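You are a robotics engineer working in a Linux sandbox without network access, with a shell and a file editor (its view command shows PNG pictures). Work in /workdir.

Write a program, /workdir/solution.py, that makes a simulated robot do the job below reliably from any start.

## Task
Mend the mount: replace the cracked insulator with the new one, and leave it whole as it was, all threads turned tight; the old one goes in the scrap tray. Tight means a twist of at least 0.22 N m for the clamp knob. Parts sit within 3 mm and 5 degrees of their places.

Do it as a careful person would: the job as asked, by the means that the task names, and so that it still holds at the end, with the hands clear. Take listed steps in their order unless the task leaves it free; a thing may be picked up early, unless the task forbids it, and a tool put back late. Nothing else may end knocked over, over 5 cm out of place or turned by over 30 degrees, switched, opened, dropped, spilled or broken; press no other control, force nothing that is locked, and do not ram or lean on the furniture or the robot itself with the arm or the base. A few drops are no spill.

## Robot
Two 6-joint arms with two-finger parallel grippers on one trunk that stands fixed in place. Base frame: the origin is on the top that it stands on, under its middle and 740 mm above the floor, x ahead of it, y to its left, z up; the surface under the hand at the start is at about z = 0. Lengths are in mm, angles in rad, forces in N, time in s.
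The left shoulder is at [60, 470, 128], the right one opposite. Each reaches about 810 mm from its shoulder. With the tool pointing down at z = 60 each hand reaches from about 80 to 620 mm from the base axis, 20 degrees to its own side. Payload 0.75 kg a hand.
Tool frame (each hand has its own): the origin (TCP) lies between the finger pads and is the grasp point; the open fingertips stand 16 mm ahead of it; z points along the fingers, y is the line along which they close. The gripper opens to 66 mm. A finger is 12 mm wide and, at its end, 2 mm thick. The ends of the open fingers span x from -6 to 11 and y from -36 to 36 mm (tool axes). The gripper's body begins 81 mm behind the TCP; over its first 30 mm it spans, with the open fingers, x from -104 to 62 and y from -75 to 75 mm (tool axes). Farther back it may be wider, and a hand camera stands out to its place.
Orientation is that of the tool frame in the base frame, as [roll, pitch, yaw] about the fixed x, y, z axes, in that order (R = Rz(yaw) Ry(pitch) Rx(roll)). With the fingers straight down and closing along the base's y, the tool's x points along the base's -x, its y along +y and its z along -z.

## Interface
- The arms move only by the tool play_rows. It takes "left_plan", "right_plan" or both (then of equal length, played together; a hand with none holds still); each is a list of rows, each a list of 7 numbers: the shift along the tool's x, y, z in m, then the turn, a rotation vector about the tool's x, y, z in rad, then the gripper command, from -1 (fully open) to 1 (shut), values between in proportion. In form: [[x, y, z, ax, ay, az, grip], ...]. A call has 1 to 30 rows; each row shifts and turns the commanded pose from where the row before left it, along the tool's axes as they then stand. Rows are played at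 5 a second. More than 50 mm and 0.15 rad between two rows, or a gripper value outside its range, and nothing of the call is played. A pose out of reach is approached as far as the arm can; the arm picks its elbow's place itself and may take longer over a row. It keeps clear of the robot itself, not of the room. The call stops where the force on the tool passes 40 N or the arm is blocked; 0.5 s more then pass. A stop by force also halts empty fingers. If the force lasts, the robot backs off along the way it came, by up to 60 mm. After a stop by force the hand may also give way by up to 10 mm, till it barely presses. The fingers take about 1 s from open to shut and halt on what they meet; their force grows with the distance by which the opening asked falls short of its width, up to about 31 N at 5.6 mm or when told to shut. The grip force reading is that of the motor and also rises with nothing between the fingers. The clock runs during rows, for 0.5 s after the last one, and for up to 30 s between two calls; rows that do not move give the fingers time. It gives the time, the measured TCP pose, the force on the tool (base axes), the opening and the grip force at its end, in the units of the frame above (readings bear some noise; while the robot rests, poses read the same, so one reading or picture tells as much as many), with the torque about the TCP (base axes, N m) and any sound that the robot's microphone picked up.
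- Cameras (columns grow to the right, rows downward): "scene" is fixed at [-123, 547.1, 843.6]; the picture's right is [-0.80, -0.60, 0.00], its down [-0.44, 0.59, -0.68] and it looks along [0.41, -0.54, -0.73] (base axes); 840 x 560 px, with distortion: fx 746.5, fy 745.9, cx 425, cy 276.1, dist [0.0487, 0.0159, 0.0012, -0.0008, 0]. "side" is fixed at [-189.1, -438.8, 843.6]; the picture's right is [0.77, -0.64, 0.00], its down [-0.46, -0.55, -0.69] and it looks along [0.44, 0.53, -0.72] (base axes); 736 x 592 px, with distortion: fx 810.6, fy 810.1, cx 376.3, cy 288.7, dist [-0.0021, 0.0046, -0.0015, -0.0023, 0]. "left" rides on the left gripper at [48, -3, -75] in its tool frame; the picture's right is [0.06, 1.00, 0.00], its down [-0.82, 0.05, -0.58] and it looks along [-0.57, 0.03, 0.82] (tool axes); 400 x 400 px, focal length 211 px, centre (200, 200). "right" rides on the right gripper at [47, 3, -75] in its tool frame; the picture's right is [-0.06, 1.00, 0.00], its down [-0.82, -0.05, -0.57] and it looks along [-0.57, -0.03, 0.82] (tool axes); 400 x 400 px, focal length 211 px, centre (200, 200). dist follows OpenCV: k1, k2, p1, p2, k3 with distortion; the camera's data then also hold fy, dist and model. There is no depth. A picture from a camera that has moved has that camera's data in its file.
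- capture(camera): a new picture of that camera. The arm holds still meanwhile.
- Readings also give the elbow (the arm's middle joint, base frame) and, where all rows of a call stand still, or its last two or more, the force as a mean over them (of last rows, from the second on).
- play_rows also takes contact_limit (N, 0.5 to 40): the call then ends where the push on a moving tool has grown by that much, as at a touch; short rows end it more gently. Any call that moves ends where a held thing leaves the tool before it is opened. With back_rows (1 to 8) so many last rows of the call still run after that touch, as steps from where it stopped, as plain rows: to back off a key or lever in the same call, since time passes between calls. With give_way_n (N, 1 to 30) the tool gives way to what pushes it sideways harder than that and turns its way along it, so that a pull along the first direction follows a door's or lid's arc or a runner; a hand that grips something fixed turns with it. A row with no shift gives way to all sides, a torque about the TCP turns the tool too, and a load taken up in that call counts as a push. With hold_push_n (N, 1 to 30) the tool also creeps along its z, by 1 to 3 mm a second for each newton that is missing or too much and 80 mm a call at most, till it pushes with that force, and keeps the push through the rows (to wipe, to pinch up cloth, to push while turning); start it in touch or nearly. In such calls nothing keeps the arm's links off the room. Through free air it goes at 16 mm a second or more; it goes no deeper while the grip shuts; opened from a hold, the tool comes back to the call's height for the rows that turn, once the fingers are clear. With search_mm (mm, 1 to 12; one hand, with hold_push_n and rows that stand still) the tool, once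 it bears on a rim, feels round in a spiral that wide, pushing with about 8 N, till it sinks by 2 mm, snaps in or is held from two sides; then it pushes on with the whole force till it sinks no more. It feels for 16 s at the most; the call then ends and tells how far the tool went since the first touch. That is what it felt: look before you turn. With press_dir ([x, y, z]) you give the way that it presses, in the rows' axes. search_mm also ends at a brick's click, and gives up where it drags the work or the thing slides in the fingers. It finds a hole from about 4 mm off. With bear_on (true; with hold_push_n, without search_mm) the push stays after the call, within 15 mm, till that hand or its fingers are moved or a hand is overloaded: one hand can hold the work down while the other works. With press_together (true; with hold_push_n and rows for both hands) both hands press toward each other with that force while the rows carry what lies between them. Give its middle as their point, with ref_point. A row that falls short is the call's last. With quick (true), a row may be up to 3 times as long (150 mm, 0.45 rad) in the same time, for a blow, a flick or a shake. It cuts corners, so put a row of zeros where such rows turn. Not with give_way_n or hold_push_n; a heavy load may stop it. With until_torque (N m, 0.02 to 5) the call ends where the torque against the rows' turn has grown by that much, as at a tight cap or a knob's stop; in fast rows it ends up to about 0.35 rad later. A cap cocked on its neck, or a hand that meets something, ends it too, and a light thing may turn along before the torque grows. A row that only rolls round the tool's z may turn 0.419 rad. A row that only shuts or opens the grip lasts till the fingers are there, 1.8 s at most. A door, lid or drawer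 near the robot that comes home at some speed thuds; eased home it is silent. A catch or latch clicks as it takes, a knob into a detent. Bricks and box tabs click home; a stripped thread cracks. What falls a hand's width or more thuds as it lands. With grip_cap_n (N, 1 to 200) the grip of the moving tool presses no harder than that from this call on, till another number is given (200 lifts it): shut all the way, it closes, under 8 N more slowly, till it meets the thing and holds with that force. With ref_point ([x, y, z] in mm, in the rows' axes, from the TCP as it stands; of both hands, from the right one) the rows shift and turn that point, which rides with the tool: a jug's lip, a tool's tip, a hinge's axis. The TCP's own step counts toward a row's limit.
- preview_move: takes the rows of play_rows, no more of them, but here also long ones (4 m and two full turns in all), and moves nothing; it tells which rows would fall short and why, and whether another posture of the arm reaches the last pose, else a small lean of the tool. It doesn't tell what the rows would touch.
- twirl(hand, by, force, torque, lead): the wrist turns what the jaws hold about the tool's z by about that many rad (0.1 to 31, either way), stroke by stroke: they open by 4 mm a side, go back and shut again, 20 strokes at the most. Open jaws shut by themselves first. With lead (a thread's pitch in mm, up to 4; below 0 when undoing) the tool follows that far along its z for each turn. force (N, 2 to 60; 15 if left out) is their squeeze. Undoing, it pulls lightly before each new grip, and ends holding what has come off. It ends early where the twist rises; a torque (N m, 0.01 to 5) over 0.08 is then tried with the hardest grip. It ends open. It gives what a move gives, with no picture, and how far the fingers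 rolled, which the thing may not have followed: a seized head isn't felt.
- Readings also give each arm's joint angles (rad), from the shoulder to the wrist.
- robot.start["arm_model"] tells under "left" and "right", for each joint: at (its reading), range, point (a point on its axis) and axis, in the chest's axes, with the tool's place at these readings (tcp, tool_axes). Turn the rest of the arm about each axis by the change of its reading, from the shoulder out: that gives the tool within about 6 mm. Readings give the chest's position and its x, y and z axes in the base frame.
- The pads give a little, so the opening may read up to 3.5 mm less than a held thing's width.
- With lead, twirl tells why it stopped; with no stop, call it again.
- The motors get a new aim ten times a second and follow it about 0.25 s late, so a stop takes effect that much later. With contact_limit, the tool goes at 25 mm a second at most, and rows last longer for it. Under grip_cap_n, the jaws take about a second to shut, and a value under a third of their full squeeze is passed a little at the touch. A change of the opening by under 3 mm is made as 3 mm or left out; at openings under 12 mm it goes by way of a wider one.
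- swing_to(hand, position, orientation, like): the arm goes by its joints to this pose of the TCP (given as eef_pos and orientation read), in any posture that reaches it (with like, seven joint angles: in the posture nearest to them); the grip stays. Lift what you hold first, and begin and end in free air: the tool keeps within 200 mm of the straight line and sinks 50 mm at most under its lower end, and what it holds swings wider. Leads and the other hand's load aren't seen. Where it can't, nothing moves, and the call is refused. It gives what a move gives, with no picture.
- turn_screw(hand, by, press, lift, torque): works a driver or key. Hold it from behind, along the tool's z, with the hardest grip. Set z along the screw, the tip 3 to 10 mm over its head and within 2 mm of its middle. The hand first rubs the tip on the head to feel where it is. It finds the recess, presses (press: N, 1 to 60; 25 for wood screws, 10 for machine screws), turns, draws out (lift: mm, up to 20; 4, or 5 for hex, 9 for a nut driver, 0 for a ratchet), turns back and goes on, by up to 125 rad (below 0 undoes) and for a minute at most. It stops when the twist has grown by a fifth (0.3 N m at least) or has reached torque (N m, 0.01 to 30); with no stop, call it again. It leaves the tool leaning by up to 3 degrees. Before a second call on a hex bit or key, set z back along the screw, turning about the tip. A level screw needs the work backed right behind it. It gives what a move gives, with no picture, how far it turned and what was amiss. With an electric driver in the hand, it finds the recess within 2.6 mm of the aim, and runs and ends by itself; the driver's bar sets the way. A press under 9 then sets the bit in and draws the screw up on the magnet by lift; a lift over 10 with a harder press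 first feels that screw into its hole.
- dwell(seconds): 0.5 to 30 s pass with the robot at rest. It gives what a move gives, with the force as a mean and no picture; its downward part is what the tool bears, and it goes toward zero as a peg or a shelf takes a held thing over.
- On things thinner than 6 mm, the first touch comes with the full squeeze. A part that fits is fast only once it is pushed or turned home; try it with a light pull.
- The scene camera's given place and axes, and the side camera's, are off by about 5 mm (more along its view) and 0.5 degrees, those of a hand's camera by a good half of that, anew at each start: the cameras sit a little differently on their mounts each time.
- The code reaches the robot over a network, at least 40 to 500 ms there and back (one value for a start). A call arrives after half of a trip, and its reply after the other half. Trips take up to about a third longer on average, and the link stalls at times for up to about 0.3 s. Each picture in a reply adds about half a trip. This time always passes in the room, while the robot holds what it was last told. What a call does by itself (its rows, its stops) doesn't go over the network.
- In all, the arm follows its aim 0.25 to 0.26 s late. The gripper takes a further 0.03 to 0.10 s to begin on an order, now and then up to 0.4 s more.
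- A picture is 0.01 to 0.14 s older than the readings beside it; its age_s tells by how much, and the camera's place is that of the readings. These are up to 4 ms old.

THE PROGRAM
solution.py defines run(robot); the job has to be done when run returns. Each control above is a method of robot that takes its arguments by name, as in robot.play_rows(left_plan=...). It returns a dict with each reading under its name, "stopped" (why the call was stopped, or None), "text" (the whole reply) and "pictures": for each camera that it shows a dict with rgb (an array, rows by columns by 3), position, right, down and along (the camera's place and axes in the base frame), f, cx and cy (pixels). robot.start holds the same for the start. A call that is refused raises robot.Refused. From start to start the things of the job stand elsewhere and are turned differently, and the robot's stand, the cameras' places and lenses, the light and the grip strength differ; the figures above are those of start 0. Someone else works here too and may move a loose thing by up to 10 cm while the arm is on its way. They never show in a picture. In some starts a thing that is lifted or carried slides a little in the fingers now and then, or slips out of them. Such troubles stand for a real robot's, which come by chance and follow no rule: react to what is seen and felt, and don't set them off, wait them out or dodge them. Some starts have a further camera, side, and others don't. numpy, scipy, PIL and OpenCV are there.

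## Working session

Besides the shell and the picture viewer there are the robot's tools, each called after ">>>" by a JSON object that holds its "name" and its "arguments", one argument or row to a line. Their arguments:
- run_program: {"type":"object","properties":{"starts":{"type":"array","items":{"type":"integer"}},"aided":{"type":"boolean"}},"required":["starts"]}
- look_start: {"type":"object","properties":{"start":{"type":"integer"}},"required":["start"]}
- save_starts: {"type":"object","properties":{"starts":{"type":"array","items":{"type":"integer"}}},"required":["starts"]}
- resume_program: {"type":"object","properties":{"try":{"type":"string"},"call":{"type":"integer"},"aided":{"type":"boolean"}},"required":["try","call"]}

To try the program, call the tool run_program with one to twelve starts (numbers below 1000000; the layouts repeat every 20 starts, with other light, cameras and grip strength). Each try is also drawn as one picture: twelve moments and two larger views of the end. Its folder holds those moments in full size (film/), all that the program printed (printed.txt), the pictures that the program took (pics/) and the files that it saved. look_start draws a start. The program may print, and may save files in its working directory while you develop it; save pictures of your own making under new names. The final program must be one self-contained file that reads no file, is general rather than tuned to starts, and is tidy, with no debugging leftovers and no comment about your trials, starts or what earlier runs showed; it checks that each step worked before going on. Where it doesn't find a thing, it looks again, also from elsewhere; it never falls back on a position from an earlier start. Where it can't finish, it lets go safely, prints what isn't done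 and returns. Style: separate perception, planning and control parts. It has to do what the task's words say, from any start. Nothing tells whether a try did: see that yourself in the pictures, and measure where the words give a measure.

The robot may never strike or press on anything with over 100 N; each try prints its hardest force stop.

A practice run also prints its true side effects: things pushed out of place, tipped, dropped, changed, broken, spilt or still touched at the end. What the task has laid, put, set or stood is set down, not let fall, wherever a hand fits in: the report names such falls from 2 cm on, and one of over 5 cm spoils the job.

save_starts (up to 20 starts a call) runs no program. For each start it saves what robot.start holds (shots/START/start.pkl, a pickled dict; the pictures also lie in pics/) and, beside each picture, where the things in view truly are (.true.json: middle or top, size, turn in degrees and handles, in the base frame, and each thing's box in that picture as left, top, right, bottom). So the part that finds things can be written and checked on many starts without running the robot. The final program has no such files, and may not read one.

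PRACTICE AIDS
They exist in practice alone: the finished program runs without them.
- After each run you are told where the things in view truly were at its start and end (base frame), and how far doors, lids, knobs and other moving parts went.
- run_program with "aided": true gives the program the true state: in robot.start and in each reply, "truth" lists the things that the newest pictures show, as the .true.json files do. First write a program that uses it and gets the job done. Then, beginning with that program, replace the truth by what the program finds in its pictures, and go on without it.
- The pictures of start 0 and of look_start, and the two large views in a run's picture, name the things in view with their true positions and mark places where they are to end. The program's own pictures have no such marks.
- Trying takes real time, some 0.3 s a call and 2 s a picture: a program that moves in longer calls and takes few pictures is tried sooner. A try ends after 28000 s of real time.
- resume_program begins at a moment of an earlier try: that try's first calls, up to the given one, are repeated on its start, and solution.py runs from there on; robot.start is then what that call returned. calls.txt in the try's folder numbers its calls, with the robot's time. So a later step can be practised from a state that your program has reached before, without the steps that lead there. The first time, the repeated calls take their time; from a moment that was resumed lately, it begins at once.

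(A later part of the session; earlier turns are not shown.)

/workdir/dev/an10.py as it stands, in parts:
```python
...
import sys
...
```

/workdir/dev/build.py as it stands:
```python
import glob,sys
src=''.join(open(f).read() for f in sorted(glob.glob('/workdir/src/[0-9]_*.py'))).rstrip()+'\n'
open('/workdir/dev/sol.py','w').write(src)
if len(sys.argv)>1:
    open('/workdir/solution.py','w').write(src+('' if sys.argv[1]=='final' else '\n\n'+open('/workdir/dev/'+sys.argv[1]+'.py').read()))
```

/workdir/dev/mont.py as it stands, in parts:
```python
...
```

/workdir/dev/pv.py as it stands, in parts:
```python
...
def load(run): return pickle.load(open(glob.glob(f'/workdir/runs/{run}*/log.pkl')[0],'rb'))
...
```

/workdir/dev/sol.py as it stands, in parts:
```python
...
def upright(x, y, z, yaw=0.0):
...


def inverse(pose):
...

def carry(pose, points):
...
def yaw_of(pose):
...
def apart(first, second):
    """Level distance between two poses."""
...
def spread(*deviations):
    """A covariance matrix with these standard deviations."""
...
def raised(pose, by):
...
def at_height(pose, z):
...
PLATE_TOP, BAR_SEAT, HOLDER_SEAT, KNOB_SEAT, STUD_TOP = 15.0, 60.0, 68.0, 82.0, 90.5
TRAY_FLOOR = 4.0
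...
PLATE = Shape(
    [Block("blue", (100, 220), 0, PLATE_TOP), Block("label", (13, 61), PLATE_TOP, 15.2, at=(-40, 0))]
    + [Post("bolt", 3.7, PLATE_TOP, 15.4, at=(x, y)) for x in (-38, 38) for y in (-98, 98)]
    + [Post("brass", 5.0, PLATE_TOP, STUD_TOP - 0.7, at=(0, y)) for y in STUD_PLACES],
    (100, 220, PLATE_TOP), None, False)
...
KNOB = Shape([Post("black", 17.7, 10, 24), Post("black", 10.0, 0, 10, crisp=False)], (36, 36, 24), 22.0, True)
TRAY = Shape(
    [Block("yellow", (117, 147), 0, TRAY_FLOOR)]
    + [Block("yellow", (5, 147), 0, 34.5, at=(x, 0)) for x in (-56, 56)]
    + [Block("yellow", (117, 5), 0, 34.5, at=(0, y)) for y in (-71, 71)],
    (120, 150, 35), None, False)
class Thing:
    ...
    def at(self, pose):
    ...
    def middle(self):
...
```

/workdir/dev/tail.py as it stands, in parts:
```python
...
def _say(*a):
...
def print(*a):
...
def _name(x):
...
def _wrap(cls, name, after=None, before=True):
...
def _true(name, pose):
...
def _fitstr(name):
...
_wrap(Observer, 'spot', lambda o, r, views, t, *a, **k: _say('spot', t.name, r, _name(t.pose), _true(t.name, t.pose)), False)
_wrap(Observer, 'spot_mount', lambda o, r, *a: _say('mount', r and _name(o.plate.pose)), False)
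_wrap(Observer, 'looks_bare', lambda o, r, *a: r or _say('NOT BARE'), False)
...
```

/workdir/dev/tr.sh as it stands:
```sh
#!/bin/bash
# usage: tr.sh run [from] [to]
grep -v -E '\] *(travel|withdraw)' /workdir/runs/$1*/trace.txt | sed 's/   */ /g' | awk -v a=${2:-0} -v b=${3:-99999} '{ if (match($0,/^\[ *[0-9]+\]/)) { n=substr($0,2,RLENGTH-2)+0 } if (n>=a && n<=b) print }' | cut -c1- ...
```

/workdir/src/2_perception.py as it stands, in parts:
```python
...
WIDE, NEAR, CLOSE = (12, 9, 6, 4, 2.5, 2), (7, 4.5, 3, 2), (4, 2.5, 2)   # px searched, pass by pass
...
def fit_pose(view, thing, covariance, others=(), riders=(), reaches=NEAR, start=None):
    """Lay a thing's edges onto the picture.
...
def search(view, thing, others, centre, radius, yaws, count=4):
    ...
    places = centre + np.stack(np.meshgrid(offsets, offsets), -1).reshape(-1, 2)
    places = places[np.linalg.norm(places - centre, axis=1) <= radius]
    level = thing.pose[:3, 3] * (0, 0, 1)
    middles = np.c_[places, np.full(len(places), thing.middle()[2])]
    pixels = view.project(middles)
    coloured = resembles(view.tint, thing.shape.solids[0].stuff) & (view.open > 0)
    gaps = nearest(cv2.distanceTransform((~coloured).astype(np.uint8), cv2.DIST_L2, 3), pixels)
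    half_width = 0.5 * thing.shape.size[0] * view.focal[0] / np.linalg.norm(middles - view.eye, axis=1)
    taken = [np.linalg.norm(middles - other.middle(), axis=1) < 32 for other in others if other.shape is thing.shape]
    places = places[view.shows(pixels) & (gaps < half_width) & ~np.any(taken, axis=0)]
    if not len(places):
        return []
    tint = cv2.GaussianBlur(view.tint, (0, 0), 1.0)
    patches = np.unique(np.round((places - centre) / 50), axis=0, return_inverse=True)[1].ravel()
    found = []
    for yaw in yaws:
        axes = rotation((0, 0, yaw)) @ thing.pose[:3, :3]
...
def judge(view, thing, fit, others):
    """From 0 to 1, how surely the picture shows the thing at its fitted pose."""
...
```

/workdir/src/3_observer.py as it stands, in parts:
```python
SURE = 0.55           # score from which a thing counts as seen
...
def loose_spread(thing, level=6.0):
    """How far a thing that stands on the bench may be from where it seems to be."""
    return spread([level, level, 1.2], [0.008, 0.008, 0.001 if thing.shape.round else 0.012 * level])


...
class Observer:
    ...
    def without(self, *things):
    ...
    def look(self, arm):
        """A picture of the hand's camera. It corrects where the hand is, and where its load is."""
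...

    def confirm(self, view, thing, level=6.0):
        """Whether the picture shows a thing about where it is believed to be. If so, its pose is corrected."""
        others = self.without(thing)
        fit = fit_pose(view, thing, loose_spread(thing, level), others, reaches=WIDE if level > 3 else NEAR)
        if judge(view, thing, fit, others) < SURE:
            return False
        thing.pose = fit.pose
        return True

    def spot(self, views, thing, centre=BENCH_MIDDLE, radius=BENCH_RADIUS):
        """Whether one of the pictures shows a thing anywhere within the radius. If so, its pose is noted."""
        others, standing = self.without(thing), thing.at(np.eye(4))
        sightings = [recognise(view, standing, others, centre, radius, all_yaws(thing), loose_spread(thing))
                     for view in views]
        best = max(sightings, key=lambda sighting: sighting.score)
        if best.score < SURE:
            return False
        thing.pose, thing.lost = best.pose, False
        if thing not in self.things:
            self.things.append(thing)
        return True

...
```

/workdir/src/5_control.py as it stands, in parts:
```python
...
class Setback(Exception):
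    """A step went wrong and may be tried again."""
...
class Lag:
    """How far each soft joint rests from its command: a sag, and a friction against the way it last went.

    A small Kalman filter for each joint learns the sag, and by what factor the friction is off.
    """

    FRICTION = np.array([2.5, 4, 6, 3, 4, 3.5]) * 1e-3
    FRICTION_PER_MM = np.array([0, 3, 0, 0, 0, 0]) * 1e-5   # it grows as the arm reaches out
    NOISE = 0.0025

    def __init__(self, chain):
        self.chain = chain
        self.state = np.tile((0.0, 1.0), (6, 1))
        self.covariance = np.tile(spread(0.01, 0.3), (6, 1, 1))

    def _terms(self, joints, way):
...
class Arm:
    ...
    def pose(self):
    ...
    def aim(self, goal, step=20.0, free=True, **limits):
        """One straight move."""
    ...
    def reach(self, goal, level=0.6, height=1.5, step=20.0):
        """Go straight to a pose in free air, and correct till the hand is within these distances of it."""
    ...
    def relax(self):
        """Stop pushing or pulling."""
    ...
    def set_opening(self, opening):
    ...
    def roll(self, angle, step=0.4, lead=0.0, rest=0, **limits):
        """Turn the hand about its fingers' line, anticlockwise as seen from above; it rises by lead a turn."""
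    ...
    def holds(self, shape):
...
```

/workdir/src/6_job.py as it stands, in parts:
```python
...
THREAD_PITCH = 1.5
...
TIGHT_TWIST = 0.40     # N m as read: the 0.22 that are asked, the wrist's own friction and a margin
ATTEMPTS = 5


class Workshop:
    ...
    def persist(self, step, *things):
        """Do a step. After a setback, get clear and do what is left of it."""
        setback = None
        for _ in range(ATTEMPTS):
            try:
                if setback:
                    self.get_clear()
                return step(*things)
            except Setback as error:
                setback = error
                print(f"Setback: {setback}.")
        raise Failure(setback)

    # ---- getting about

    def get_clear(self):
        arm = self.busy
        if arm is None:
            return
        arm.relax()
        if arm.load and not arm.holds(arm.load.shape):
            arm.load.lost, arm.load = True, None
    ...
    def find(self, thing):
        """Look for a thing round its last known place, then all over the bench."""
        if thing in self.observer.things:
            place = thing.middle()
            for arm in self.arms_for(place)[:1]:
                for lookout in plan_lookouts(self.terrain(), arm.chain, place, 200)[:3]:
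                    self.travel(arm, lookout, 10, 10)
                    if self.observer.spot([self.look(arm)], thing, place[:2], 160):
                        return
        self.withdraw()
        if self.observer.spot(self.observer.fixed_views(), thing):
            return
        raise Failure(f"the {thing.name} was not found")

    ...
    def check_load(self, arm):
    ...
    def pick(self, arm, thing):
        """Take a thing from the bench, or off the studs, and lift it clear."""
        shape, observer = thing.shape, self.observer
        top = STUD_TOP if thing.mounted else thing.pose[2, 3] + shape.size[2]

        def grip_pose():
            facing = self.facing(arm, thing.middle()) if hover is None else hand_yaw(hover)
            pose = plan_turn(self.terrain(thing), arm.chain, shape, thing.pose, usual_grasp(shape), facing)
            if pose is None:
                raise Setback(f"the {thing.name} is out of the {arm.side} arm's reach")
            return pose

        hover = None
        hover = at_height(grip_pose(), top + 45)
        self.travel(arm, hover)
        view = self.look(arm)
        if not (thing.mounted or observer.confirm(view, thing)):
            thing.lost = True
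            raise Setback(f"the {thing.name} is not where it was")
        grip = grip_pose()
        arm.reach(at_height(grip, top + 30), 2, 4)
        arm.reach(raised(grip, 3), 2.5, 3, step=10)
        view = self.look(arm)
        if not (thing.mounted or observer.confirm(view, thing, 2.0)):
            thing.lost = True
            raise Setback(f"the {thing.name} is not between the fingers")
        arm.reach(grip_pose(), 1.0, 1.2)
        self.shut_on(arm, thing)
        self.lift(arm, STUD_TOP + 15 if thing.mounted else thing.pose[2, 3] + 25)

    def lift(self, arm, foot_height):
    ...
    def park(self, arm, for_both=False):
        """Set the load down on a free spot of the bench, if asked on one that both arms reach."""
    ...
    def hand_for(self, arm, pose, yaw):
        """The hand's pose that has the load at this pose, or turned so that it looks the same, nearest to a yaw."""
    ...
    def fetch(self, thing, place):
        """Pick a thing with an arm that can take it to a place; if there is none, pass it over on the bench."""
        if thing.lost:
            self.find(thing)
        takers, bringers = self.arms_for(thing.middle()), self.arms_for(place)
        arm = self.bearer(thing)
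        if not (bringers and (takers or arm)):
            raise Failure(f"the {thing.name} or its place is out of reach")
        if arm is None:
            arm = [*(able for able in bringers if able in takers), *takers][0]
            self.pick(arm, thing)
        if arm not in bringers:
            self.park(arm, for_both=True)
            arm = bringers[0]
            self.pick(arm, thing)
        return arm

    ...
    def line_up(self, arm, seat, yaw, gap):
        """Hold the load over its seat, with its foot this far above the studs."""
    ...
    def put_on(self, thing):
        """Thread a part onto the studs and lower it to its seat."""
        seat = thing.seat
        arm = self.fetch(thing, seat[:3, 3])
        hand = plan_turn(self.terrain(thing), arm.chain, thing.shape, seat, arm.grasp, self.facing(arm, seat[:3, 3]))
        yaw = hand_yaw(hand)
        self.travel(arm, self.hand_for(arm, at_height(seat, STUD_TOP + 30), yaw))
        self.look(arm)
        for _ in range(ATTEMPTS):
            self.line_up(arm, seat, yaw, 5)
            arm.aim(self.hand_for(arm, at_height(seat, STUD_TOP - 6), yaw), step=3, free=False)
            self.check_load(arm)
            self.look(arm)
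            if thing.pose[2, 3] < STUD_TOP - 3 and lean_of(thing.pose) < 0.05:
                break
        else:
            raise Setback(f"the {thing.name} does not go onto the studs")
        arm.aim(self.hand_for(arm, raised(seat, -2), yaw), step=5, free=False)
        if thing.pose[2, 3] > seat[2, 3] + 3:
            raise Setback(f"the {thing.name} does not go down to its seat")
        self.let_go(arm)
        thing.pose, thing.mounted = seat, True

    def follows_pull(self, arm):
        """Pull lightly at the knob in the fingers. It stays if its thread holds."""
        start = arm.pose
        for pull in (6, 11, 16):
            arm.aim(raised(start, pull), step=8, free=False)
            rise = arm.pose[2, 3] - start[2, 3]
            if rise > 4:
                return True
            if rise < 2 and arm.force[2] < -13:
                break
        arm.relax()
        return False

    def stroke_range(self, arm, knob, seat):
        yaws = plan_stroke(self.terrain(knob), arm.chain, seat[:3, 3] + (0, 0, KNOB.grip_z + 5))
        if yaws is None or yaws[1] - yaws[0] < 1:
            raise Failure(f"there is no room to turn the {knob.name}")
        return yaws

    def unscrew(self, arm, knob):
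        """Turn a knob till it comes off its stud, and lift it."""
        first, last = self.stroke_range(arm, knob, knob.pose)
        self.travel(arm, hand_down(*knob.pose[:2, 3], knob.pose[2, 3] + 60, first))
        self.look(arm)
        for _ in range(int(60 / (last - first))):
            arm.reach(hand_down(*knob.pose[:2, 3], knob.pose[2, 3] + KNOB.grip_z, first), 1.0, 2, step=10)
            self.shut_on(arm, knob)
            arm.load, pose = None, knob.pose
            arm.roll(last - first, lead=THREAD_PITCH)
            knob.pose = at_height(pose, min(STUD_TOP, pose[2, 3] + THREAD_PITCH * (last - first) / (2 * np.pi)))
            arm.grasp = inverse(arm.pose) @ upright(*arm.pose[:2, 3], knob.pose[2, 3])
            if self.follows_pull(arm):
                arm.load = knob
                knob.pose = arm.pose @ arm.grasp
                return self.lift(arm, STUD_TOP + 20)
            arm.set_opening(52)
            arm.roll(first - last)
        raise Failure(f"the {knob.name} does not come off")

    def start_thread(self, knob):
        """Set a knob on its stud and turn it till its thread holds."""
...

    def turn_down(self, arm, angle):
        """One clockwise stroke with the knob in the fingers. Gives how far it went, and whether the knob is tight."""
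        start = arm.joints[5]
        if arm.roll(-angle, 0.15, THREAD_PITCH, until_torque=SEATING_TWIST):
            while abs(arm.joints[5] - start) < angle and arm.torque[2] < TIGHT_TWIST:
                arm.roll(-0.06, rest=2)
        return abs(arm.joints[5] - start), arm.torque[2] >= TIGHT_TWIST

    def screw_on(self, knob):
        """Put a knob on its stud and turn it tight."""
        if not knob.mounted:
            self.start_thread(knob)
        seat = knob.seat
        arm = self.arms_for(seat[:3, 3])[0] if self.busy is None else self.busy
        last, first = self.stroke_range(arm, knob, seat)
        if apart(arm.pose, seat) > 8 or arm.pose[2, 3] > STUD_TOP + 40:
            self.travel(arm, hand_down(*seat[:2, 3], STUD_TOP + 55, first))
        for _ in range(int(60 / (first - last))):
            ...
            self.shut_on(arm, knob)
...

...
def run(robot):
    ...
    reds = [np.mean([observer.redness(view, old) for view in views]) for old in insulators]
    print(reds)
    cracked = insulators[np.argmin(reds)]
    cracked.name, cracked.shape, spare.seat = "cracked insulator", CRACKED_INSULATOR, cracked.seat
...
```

```bash
cd /workdir && dev/tr.sh 017_start7 441 487| cut -c1-170; echo; dev/tr.sh 017_start7 203 232| cut -c1-170; echo; dev/tr.sh 017_start0 243 254| cut -c1-170
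```

```text
[442] look left (230.9 222.9 72.7 yaw -89 lean 0.7) mount 0.98/162 d -0.1 -1.2 0.7 | 0.0 0.0 0.1
[442] confirm True clamp knob 0.86/51 d -1.2 0.5 0.3 | 0.0 -0.0 0.0 (231.1 222.1 2.9 yaw -149 lean 0.4) TRUE 230.8 218.7 foot 0.0 tilt 0
[446] look left (230.9 220.7 28.2 yaw -89 lean 0.3) mount 1.00/173 d -0.1 -0.5 0.2 | 0.0 0.1 0.0
[446] confirm True clamp knob 0.77/64 d -0.1 -0.3 -0.9 | -0.1 -0.1 0.0 (231.0 222.4 2.0 yaw -149 lean 0.4) TRUE 230.8 218.7 foot 0.0 tilt 0
[450] look left (232.3 222.9 49.3 yaw -89 lean 0.6) mount 1.00/90 d 0.2 -0.3 -0.6 | -0.0 0.1 -0.0
 clamp knob 0.73/33 d 0.6 1.1 -2.0 | 0.1 -0.1 0.0 grasp -1.5 0.0 23.7 at (232.2 221.2 25.6 yaw -149 lean 0.6) TRUE 232.8 219.7 foot 25.0 tilt 0
[454] look left (230.7 102.4 144.8 yaw 90 lean 0.4) mount 1.00/84 d -0.7 1.6 -0.3 | 0.0 0.1 -0.0
 clamp knob 0.87/40 d -0.0 0.4 -0.6 | 0.1 -0.1 0.0 grasp -1.8 0.2 24.4 at (230.6 104.1 120.4 yaw 30 lean 0.2) TRUE 231.2 102.7 foot 121.0 tilt 1
[459] reach (231.3 104.0 118.9 yaw 90 lean 0.3) n=5 e 0.4 0.2 0.2 | -0.2 0.0 0.0 F 0 0 2 w 34.9
[460] look left (231.3 103.5 118.3 yaw 90 lean 0.4) mount 1.00/86 d -0.1 0.1 0.1 | -0.1 -0.0 -0.0
 clamp knob 0.83/40 d -0.1 -0.1 0.2 | 0.0 -0.0 0.0 grasp -1.6 0.2 24.2 at (231.2 105.0 94.2 yaw 30 lean 0.0) TRUE 231.2 104.7 foot 94.0 tilt 1
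[461] press (231.4 104.2 111.7 yaw 90 lean 0.3) e 1.3 -1.5 3.6 | -0.2 -0.1 0.0 F 2 -4 13 w 34.9
[462] roll -5.40 (228.8 100.9 113.3 yaw 141 lean 0.9) F 0 -7 17 T [0.39, 0.09, 0.13] w 34.9
[463] press (228.8 100.9 119.3 yaw 141 lean 0.9) e 0.2 -0.7 0.8 | -0.0 0.0 -0.1 F -0 0 -6 w 34.9
[465] roll 5.40 (229.4 98.9 127.1 yaw 90 lean 0.9) F 1 -5 -4 T [0.13, -0.1, -0.02] w 34.9
[467] reach (231.4 104.2 118.7 yaw 90 lean 0.3) n=2 e 0.3 -0.4 0.6 | -0.1 0.1 0.0 F -0 -2 4 w 34.9
[468] look left (231.5 103.0 118.8 yaw 90 lean 0.5) mount 1.00/86 d -0.4 0.3 -0.1 | -0.1 0.0 0.0
 clamp knob 0.83/40 d 0.2 0.3 -1.6 | -0.4 0.2 -0.0 grasp -2.0 0.2 25.8 at (231.4 104.9 93.0 yaw 30 lean 0.6) TRUE 232.2 104.7 foot 91.0 tilt 6
[469] press (231.3 103.6 113.3 yaw 90 lean 0.2) e 0.7 -0.4 3.2 | -0.2 -0.2 0.1 F 0 -1 10 w 34.9
[470] roll -5.40 (228.9 101.0 115.4 yaw 141 lean 0.6) F -0 -5 15 T [0.03, 0.02, 0.14] w 34.9
[471] press (228.9 101.0 121.4 yaw 141 lean 0.6) e -0.1 1.4 -1.5 | 0.0 -0.0 -0.3 F -0 0 -6 w 34.9
[473] roll 5.40 (229.1 102.8 127.4 yaw 90 lean 0.7) F 2 -3 -4 T [0.06, 0.05, -0.02] w 34.9
[474] reach (231.3 103.6 120.3 yaw 90 lean 0.2) n=1 e 0.1 0.5 -0.1 | -0.0 -0.0 0.1 F 0 0 3 w 34.9
[475] look left (231.1 103.2 119.8 yaw 90 lean 0.2) mount 1.00/83 d -0.4 0.5 0.1 | -0.1 0.0 0.0
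 clamp knob 0.82/40 d 0.2 0.3 0.8 | 0.0 -0.0 0.0 grasp -2.4 0.2 25.0 at (231.0 105.7 94.7 yaw 30 lean 0.0) TRUE 231.2 104.7 foot 94.0 tilt 1
[476] press (231.3 103.2 112.5 yaw 90 lean 0.2) e 0.2 -0.4 2.2 | 0.2 0.0 -0.0 F 1 -2 14 w 34.9
[477] roll -5.40 (233.2 104.5 112.6 yaw 141 lean 0.6) F 2 -0 12 T [0.44, -0.08, 0.08] w 34.9
[478] press (233.2 104.5 118.6 yaw 141 lean 0.6) e -0.5 0.2 -3.8 | 0.4 0.2 0.2 F -2 9 -25 w 34.9
[479] press (233.2 104.5 123.6 yaw 141 lean 0.6) e -0.6 0.6 -6.6 | 0.7 0.4 0.2 F -2 4 -25 w 34.9
[482] roll 5.40 (231.5 104.9 123.5 yaw 90 lean 1.4) F -0 -2 -4 T [0.23, 0.11, 0.0] w 34.6

[204] press (134.6 62.6 37.4 yaw -60 lean 1.0) e 0.9 -0.8 4.0 | -0.2 -0.2 -0.1 F 1 -0 14 w 40.0
[208] look left (137.8 58.8 96.9 yaw -60 lean 0.4) mount 0.97/193 d 0.6 -0.0 -0.0 | 0.0 -0.1 0.1
[208] confirm True cracked insulator 0.97/89 d 0.5 -0.3 -0.1 | -0.2 -0.0 -0.0 (136.8 62.9 2.3 yaw 30 lean 0.5) TRUE 137.4 62.3 foot 0.0 tilt 0
[208] pick right cracked insulator
[215] reach (136.5 63.2 92.3 yaw -0 lean 0.5) n=4 e 0.8 -0.9 0.9 | 0.0 -0.1 -0.1 F -1 -8 2 w 66.1
[216] look right (136.3 62.2 93.8 yaw -0 lean 0.7) mount 0.99/165 d 1.2 -0.2 -1.0 | -0.1 0.2 -0.1
[216] confirm False cracked insulator 0.18/19 d 5.1 -8.4 -0.3 | 0.1 0.1 0.0 (136.8 62.9 2.3 yaw 30 lean 0.5) TRUE 110.6 18.2 foot 0.0 tilt 0
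[216] RAISED Setback the cracked insulator is not where it was
[216] PRINT Setback: the cracked insulator is not where it was.
[216] get_clear
[219] scrap cracked insulator scrap tray
[219] find cracked insulator
[223] look left (115.8 200.7 201.1 yaw -79 lean 0.3) mount 0.92/154 d 0.3 -1.1 -0.7 | 0.0 0.0 -0.1
[223] spot cracked insulator True (154.3 145.6 0.1 yaw 0 lean 0.1) TRUE 110.6 18.2 foot 0.0 tilt 0
[223] pick left cracked insulator
[225] look left (152.5 144.0 87.0 yaw -45 lean 0.3) mount 0.96/195 d 1.2 -0.4 -0.6 | -0.3 0.1 -0.2
[225] confirm False cracked insulator 1.00/72 d -1.1 1.3 1.4 | -0.1 -0.0 -0.0 (154.3 145.6 0.1 yaw 0 lean 0.1) TRUE 110.6 18.2 foot 0.0 tilt 0
[225] RAISED Setback the cracked insulator is not where it was
[225] PRINT Setback: the cracked insulator is not where it was.
[225] get_clear
[228] scrap cracked insulator scrap tray
[228] find cracked insulator
[230] look left (115.7 282.6 198.4 yaw -74 lean 0.6) mount 0.95/155 d 0.0 -1.4 -0.4 | 0.1 -0.0 -0.1
[230] spot cracked insulator True (110.7 17.1 -0.1 yaw 0 lean 0.0) TRUE 110.6 18.2 foot 0.0 tilt 0
[230] pick right cracked insulator

[244] put_on feed bar
[244] pick left feed bar
[246] look left (240.6 327.7 56.0 yaw -31 lean 0.8) NO mount 0.00/0 d 0.0 0.0 0.0 | 0.0 0.0 0.0
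[246] confirm False feed bar 0.00/0 d 0.0 0.0 0.0 | 0.0 0.0 0.0 (240.9 326.5 0.2 yaw 60 lean 0.4) TRUE 176.9 309.5 foot 0.0 tilt 0
[246] RAISED Setback the feed bar is not where it was
[246] PRINT Setback: the feed bar is not where it was.
[246] get_clear
[249] put_on feed bar
[249] find feed bar
[251] look left (172.4 202.6 197.4 yaw 61 lean 0.4) mount 1.00/95 d 1.7 0.9 -0.9 | -0.0 -0.1 0.1
[251] spot feed bar True (176.2 310.6 -0.1 yaw 61 lean 0.1) TRUE 176.9 309.5 foot 0.0 tilt 0
[251] pick left feed bar
```

```bash
cd /workdir/dev && cat > an11.py <<'EOF'
from dv import *
import sys
for f in sorted(glob.glob('/workdir/runs/01[67]_*/log.pkl')):
    d=pickle.load(open(f,'rb')); out=[]
    prev={h:d['start'] for h in('left','right')}
    for e in d['log']:
        if e['kind']!='play_rows': continue
        h='left' if 'left_plan' in e['kw'] else 'right'; r=e['r']
        p,p0=np.array(r[h+'_eef_pos']),np.array(prev[h][h+'_eef_pos']); prev[h]=r
        if 'lag' in e and p[2]-p0[2]>10 and np.linalg.norm((p-p0)[:2])<12 and 100<p[2]<170:
            out.append((np.hypot(p[0]-60,abs(p[1])-470),r[h+'_wrist_force'][2],r[h+'_width']))
    grip=[e['r'][h+'_grip_force'] for e in d['log'] if e['kind']=='play_rows' for h in('left','right')]
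    print(f.split('/')[-2],'grip',max(grip),' '.join(f'{a:.0f}:{b:.0f}{"*" if w<60 else ""}' for a,b,w in sorted(out)))
EOF
python an11.py; python an10.py 017_start0 017_start3 017_start7 | grep rms
```

```text
016_start0 grip 0.2 
016_start1 grip 33.8 287:-7 288:-7 289:-6 290:-7 376:-6* 378:-8* 423:-10* 424:-8* 424:-8* 473:-5*
016_start2 grip 28.6 385:-6* 387:-7 388:-9* 388:-7 433:-10* 434:-9* 438:-6 439:-5 440:-6 440:-7 441:-6 481:-6*
016_start3 grip 0.1 
016_start4 grip 33.6 319:-6* 320:-8* 337:-6 342:-7 342:-6 343:-7 369:-10* 370:-10* 419:-7*
016_start5 grip 26.7 277:-7 315:-7* 316:-9* 319:-7 319:-5 321:-6 322:-7 362:-11* 363:-9* 395:-3 411:-6*
017_start0 grip 31.7 205:-10* 240:-6 401:-7* 403:-8* 404:-7 405:-5 408:-7* 453:-10* 453:-9* 456:-7 457:-6 493:-6 496:-7*
017_start1 grip 33.5 
017_start3 grip 30.1 238:-8* 310:-7* 313:-9* 313:-8 313:-7 342:-7 359:-10* 359:-9* 361:-7 362:-8 408:-8* 413:-6
017_start4 grip 33.5 
017_start5 grip 26.5 278:-7 409:-6*
017_start7 grip 33.8 341:-8* 344:-8 404:-6* 405:-7 406:-6 407:-8* 421:-7 455:-8* 456:-10* 457:-6 459:-6 460:-5 495:-6* 498:-6
017_start8 grip 33.3 
017_start9 grip 31.7 
left 173 rms    4.1    6.2    5.9    3.3    4.7    5.3 scale   0.83   1.12   1.39   0.71   0.94   0.97 sag range    -11    -31    -26    -16    -21    -38 |     28     30     17     12     10     11
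right 18 rms    7.5    6.7    8.5    8.9    6.7    7.4 scale   0.95   1.18   1.32   0.77   0.94   0.84 sag range     -2    -29    -14    -12    -11     -5 |     13     -3     11      6      8     13
left 139 rms    3.6    4.7    4.7    4.0    3.8    6.1 scale   0.96   1.16   1.40   0.62   0.99   0.53 sag range    -15    -20    -20    -19    -15    -46 |     13     19      8     10      6     15
right 19 rms    4.2    8.5    5.2    3.9    5.3    5.3 scale   1.00   1.04   0.98   0.69   1.02   1.10 sag range     -3    -31    -12     -2    -10     -7 |      6     -8      7      6      7     10
left 232 rms    4.0    5.3    6.3    3.2    5.3    5.3 scale   0.73   1.11   1.52   0.80   1.14   0.73 sag range    -17    -38    -24    -15    -11    -25 |     15     16     20      7     20     14
right 25 rms    8.4    8.7    6.3    7.3    4.1    7.6 scale   0.97   1.18   1.33   0.79   0.88   0.54 sag range     -1    -30    -15    -11     -3     -4 |     14     -4      7      5      6     13
```

```bash
cd /workdir && python - <<'EOF'
p='src/5_control.py'; s=open(p).read()
s=s.replace("np.array([2.5, 4, 6, 3, 4, 3.5])","np.array([2.5, 4, 8, 2.5, 4, 3])").replace("[0, 3, 0, 0, 0, 0]","[0, 3.4, 0, 0, 0, 0]")
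open(p,'w').write(s)

p='src/2_perception.py'; s=open(p).read()
s=s.replace("for other in others if other.shape is thing.shape]","for other in others if other.shape.round]")
open(p,'w').write(s)

p='src/3_observer.py'; s=open(p).read()
old=s[s.index("    def confirm("):s.index("    def spot(")]
new='''    def support_under(self, thing):
        """The height of the bench, or of the tray's floor or the plate where the thing is over one of them."""
        for other in self.without(thing):
            floor = {id(TRAY): TRAY_FLOOR, id(PLATE): PLATE_TOP}.get(id(other.shape))
            if floor and (abs(carry(inverse(other.pose), thing.middle())[:2]) < np.divide(other.shape.size[:2], 2)).all():
                return floor
        return 0.0

    def confirm(self, view, thing, level=6.0):
        """Whether the picture shows a thing standing about where it is believed to. If so, its pose is corrected."""
        others = self.without(thing)
        standing = thing.at(upright(*thing.pose[:2, 3], self.support_under(thing), yaw_of(thing.pose)))
        fit = fit_pose(view, standing, loose_spread(thing, level), others, reaches=WIDE if level > 3 else NEAR)
        if judge(view, thing, fit, others) < SURE:
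            return False
        thing.pose = fit.pose
        return True

    def on_studs(self, view, part):
        """Whether the picture shows a part on its studs, and a knob at any height. If so, its pose is noted."""
        others = self.without(part)
        rise = (STUD_TOP - KNOB_SEAT) / 2 if part.shape is KNOB else 0.0
        leeway = spread([0.8, 0.8, 1 + rise], [0.008] * 3)
        fit = fit_pose(view, part.at(raised(part.seat, rise)), leeway, others)
        if judge(view, part, fit, others) < SURE or apart(fit.pose, part.seat) > 3:
            return False
        part.pose = at_height(part.seat, np.clip(fit.pose[2, 3], part.seat[2, 3], part.seat[2, 3] + 2 * rise))
        part.mounted, part.lost = True, False
        return True

'''
s=s.replace(old,new)
s=s.replace("spread([level, level, 1.2],","spread([level, level, 0.7],")
open(p,'w').write(s)

p='src/6_job.py'; s=open(p).read()
old=s[s.index('    def follows_pull'):s.index('    def stroke_range')]
new='''    def follows_pull(self, arm):
        """Pull lightly at the knob in the fingers. It stays if its thread holds."""
        start = arm.pose
        for pull in (4, 7, 10, 13):
            arm.aim(raised(start, pull), step=8, free=False)
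            if arm.force[2] < -THREAD_PULL:
                arm.relax()
                return False
            if arm.pose[2, 3] > start[2, 3] + 6:
                break
        return True

'''
s=s.replace(old,new)
s=s.replace("ATTEMPTS = 5\n","THREAD_PULL = 13.5     # N as read: more than the arm's friction, less than makes the fingers slide\nATTEMPTS = 5\n")
s=s.replace('''            if self.follows_pull(arm):
                arm.load = knob
''','''            if knob.pose[2, 3] > STUD_TOP - 2.5 and self.follows_pull(arm):
                arm.load = knob
''')
old=s[s.index('        for _ in range(ATTEMPTS):\n            self.line_up(arm, seat, first, 4)'):s.index('    def turn_down')]
new='''        for _ in range(ATTEMPTS):
            self.line_up(arm, seat, first, 3)
            arm.aim(self.hand_for(arm, at_height(seat, STUD_TOP - 2.5), first), step=3, free=False)
            self.check_load(arm)
            if self.look(arm).shows_load and apart(knob.pose, seat) < 1.3:
                arm.roll(last - first, 0.25, THREAD_PITCH)
                self.check_load(arm)
                if not self.follows_pull(arm):
                    arm.load, knob.pose, knob.mounted = None, at_height(seat, STUD_TOP - 2), True
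                    arm.set_opening(52)
                    return arm.roll(first - last)
                arm.reach(raised(arm.pose, 5), 3, 3)
                arm.roll(first - last)
        self.lift(arm, STUD_TOP + 20)
        self.park(arm)
        raise Setback(f"the {knob.name} does not take its thread")

'''
s=s.replace(old,new)
s=s.replace('''                    if self.observer.spot([self.look(arm)], thing, place[:2], 160):
                        return''','''                    view = self.look(arm)
                    if self.observer.spot([view], thing, place[:2], 160):
                        return
                    if thing.seat is not None and self.observer.on_studs(view, thing):
                        return''')
s=s.replace('''        if not knob.mounted:
            self.start_thread(knob)''','''        if knob.lost:
            self.find(knob)
        if not knob.mounted:
            self.start_thread(knob)''')
s=s.replace('''        seat = thing.seat
        arm = self.fetch''','''        if thing.lost:
            self.find(thing)
        if thing.mounted:
            return
        seat = thing.seat
        arm = self.fetch''')
s=s.replace("    print(reds)\n","    print(np.round(reds, 2))\n")
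open(p,'w').write(s)
p='dev/tail.py'; s=open(p).read()
s=s.replace("_wrap(Observer, 'spot_mount'","_wrap(Observer, 'on_studs', lambda o, r, view, t: _say('on_studs', r, _fitstr(t.name), _name(t.pose), _true(t.name, t.pose)), False)\n_wrap(Observer, 'spot_mount'")
open(p,'w').write(s)
EOF
python dev/build.py tail && python -c "import solution"; rm -f trace.txt
```

```text
(no output)
```

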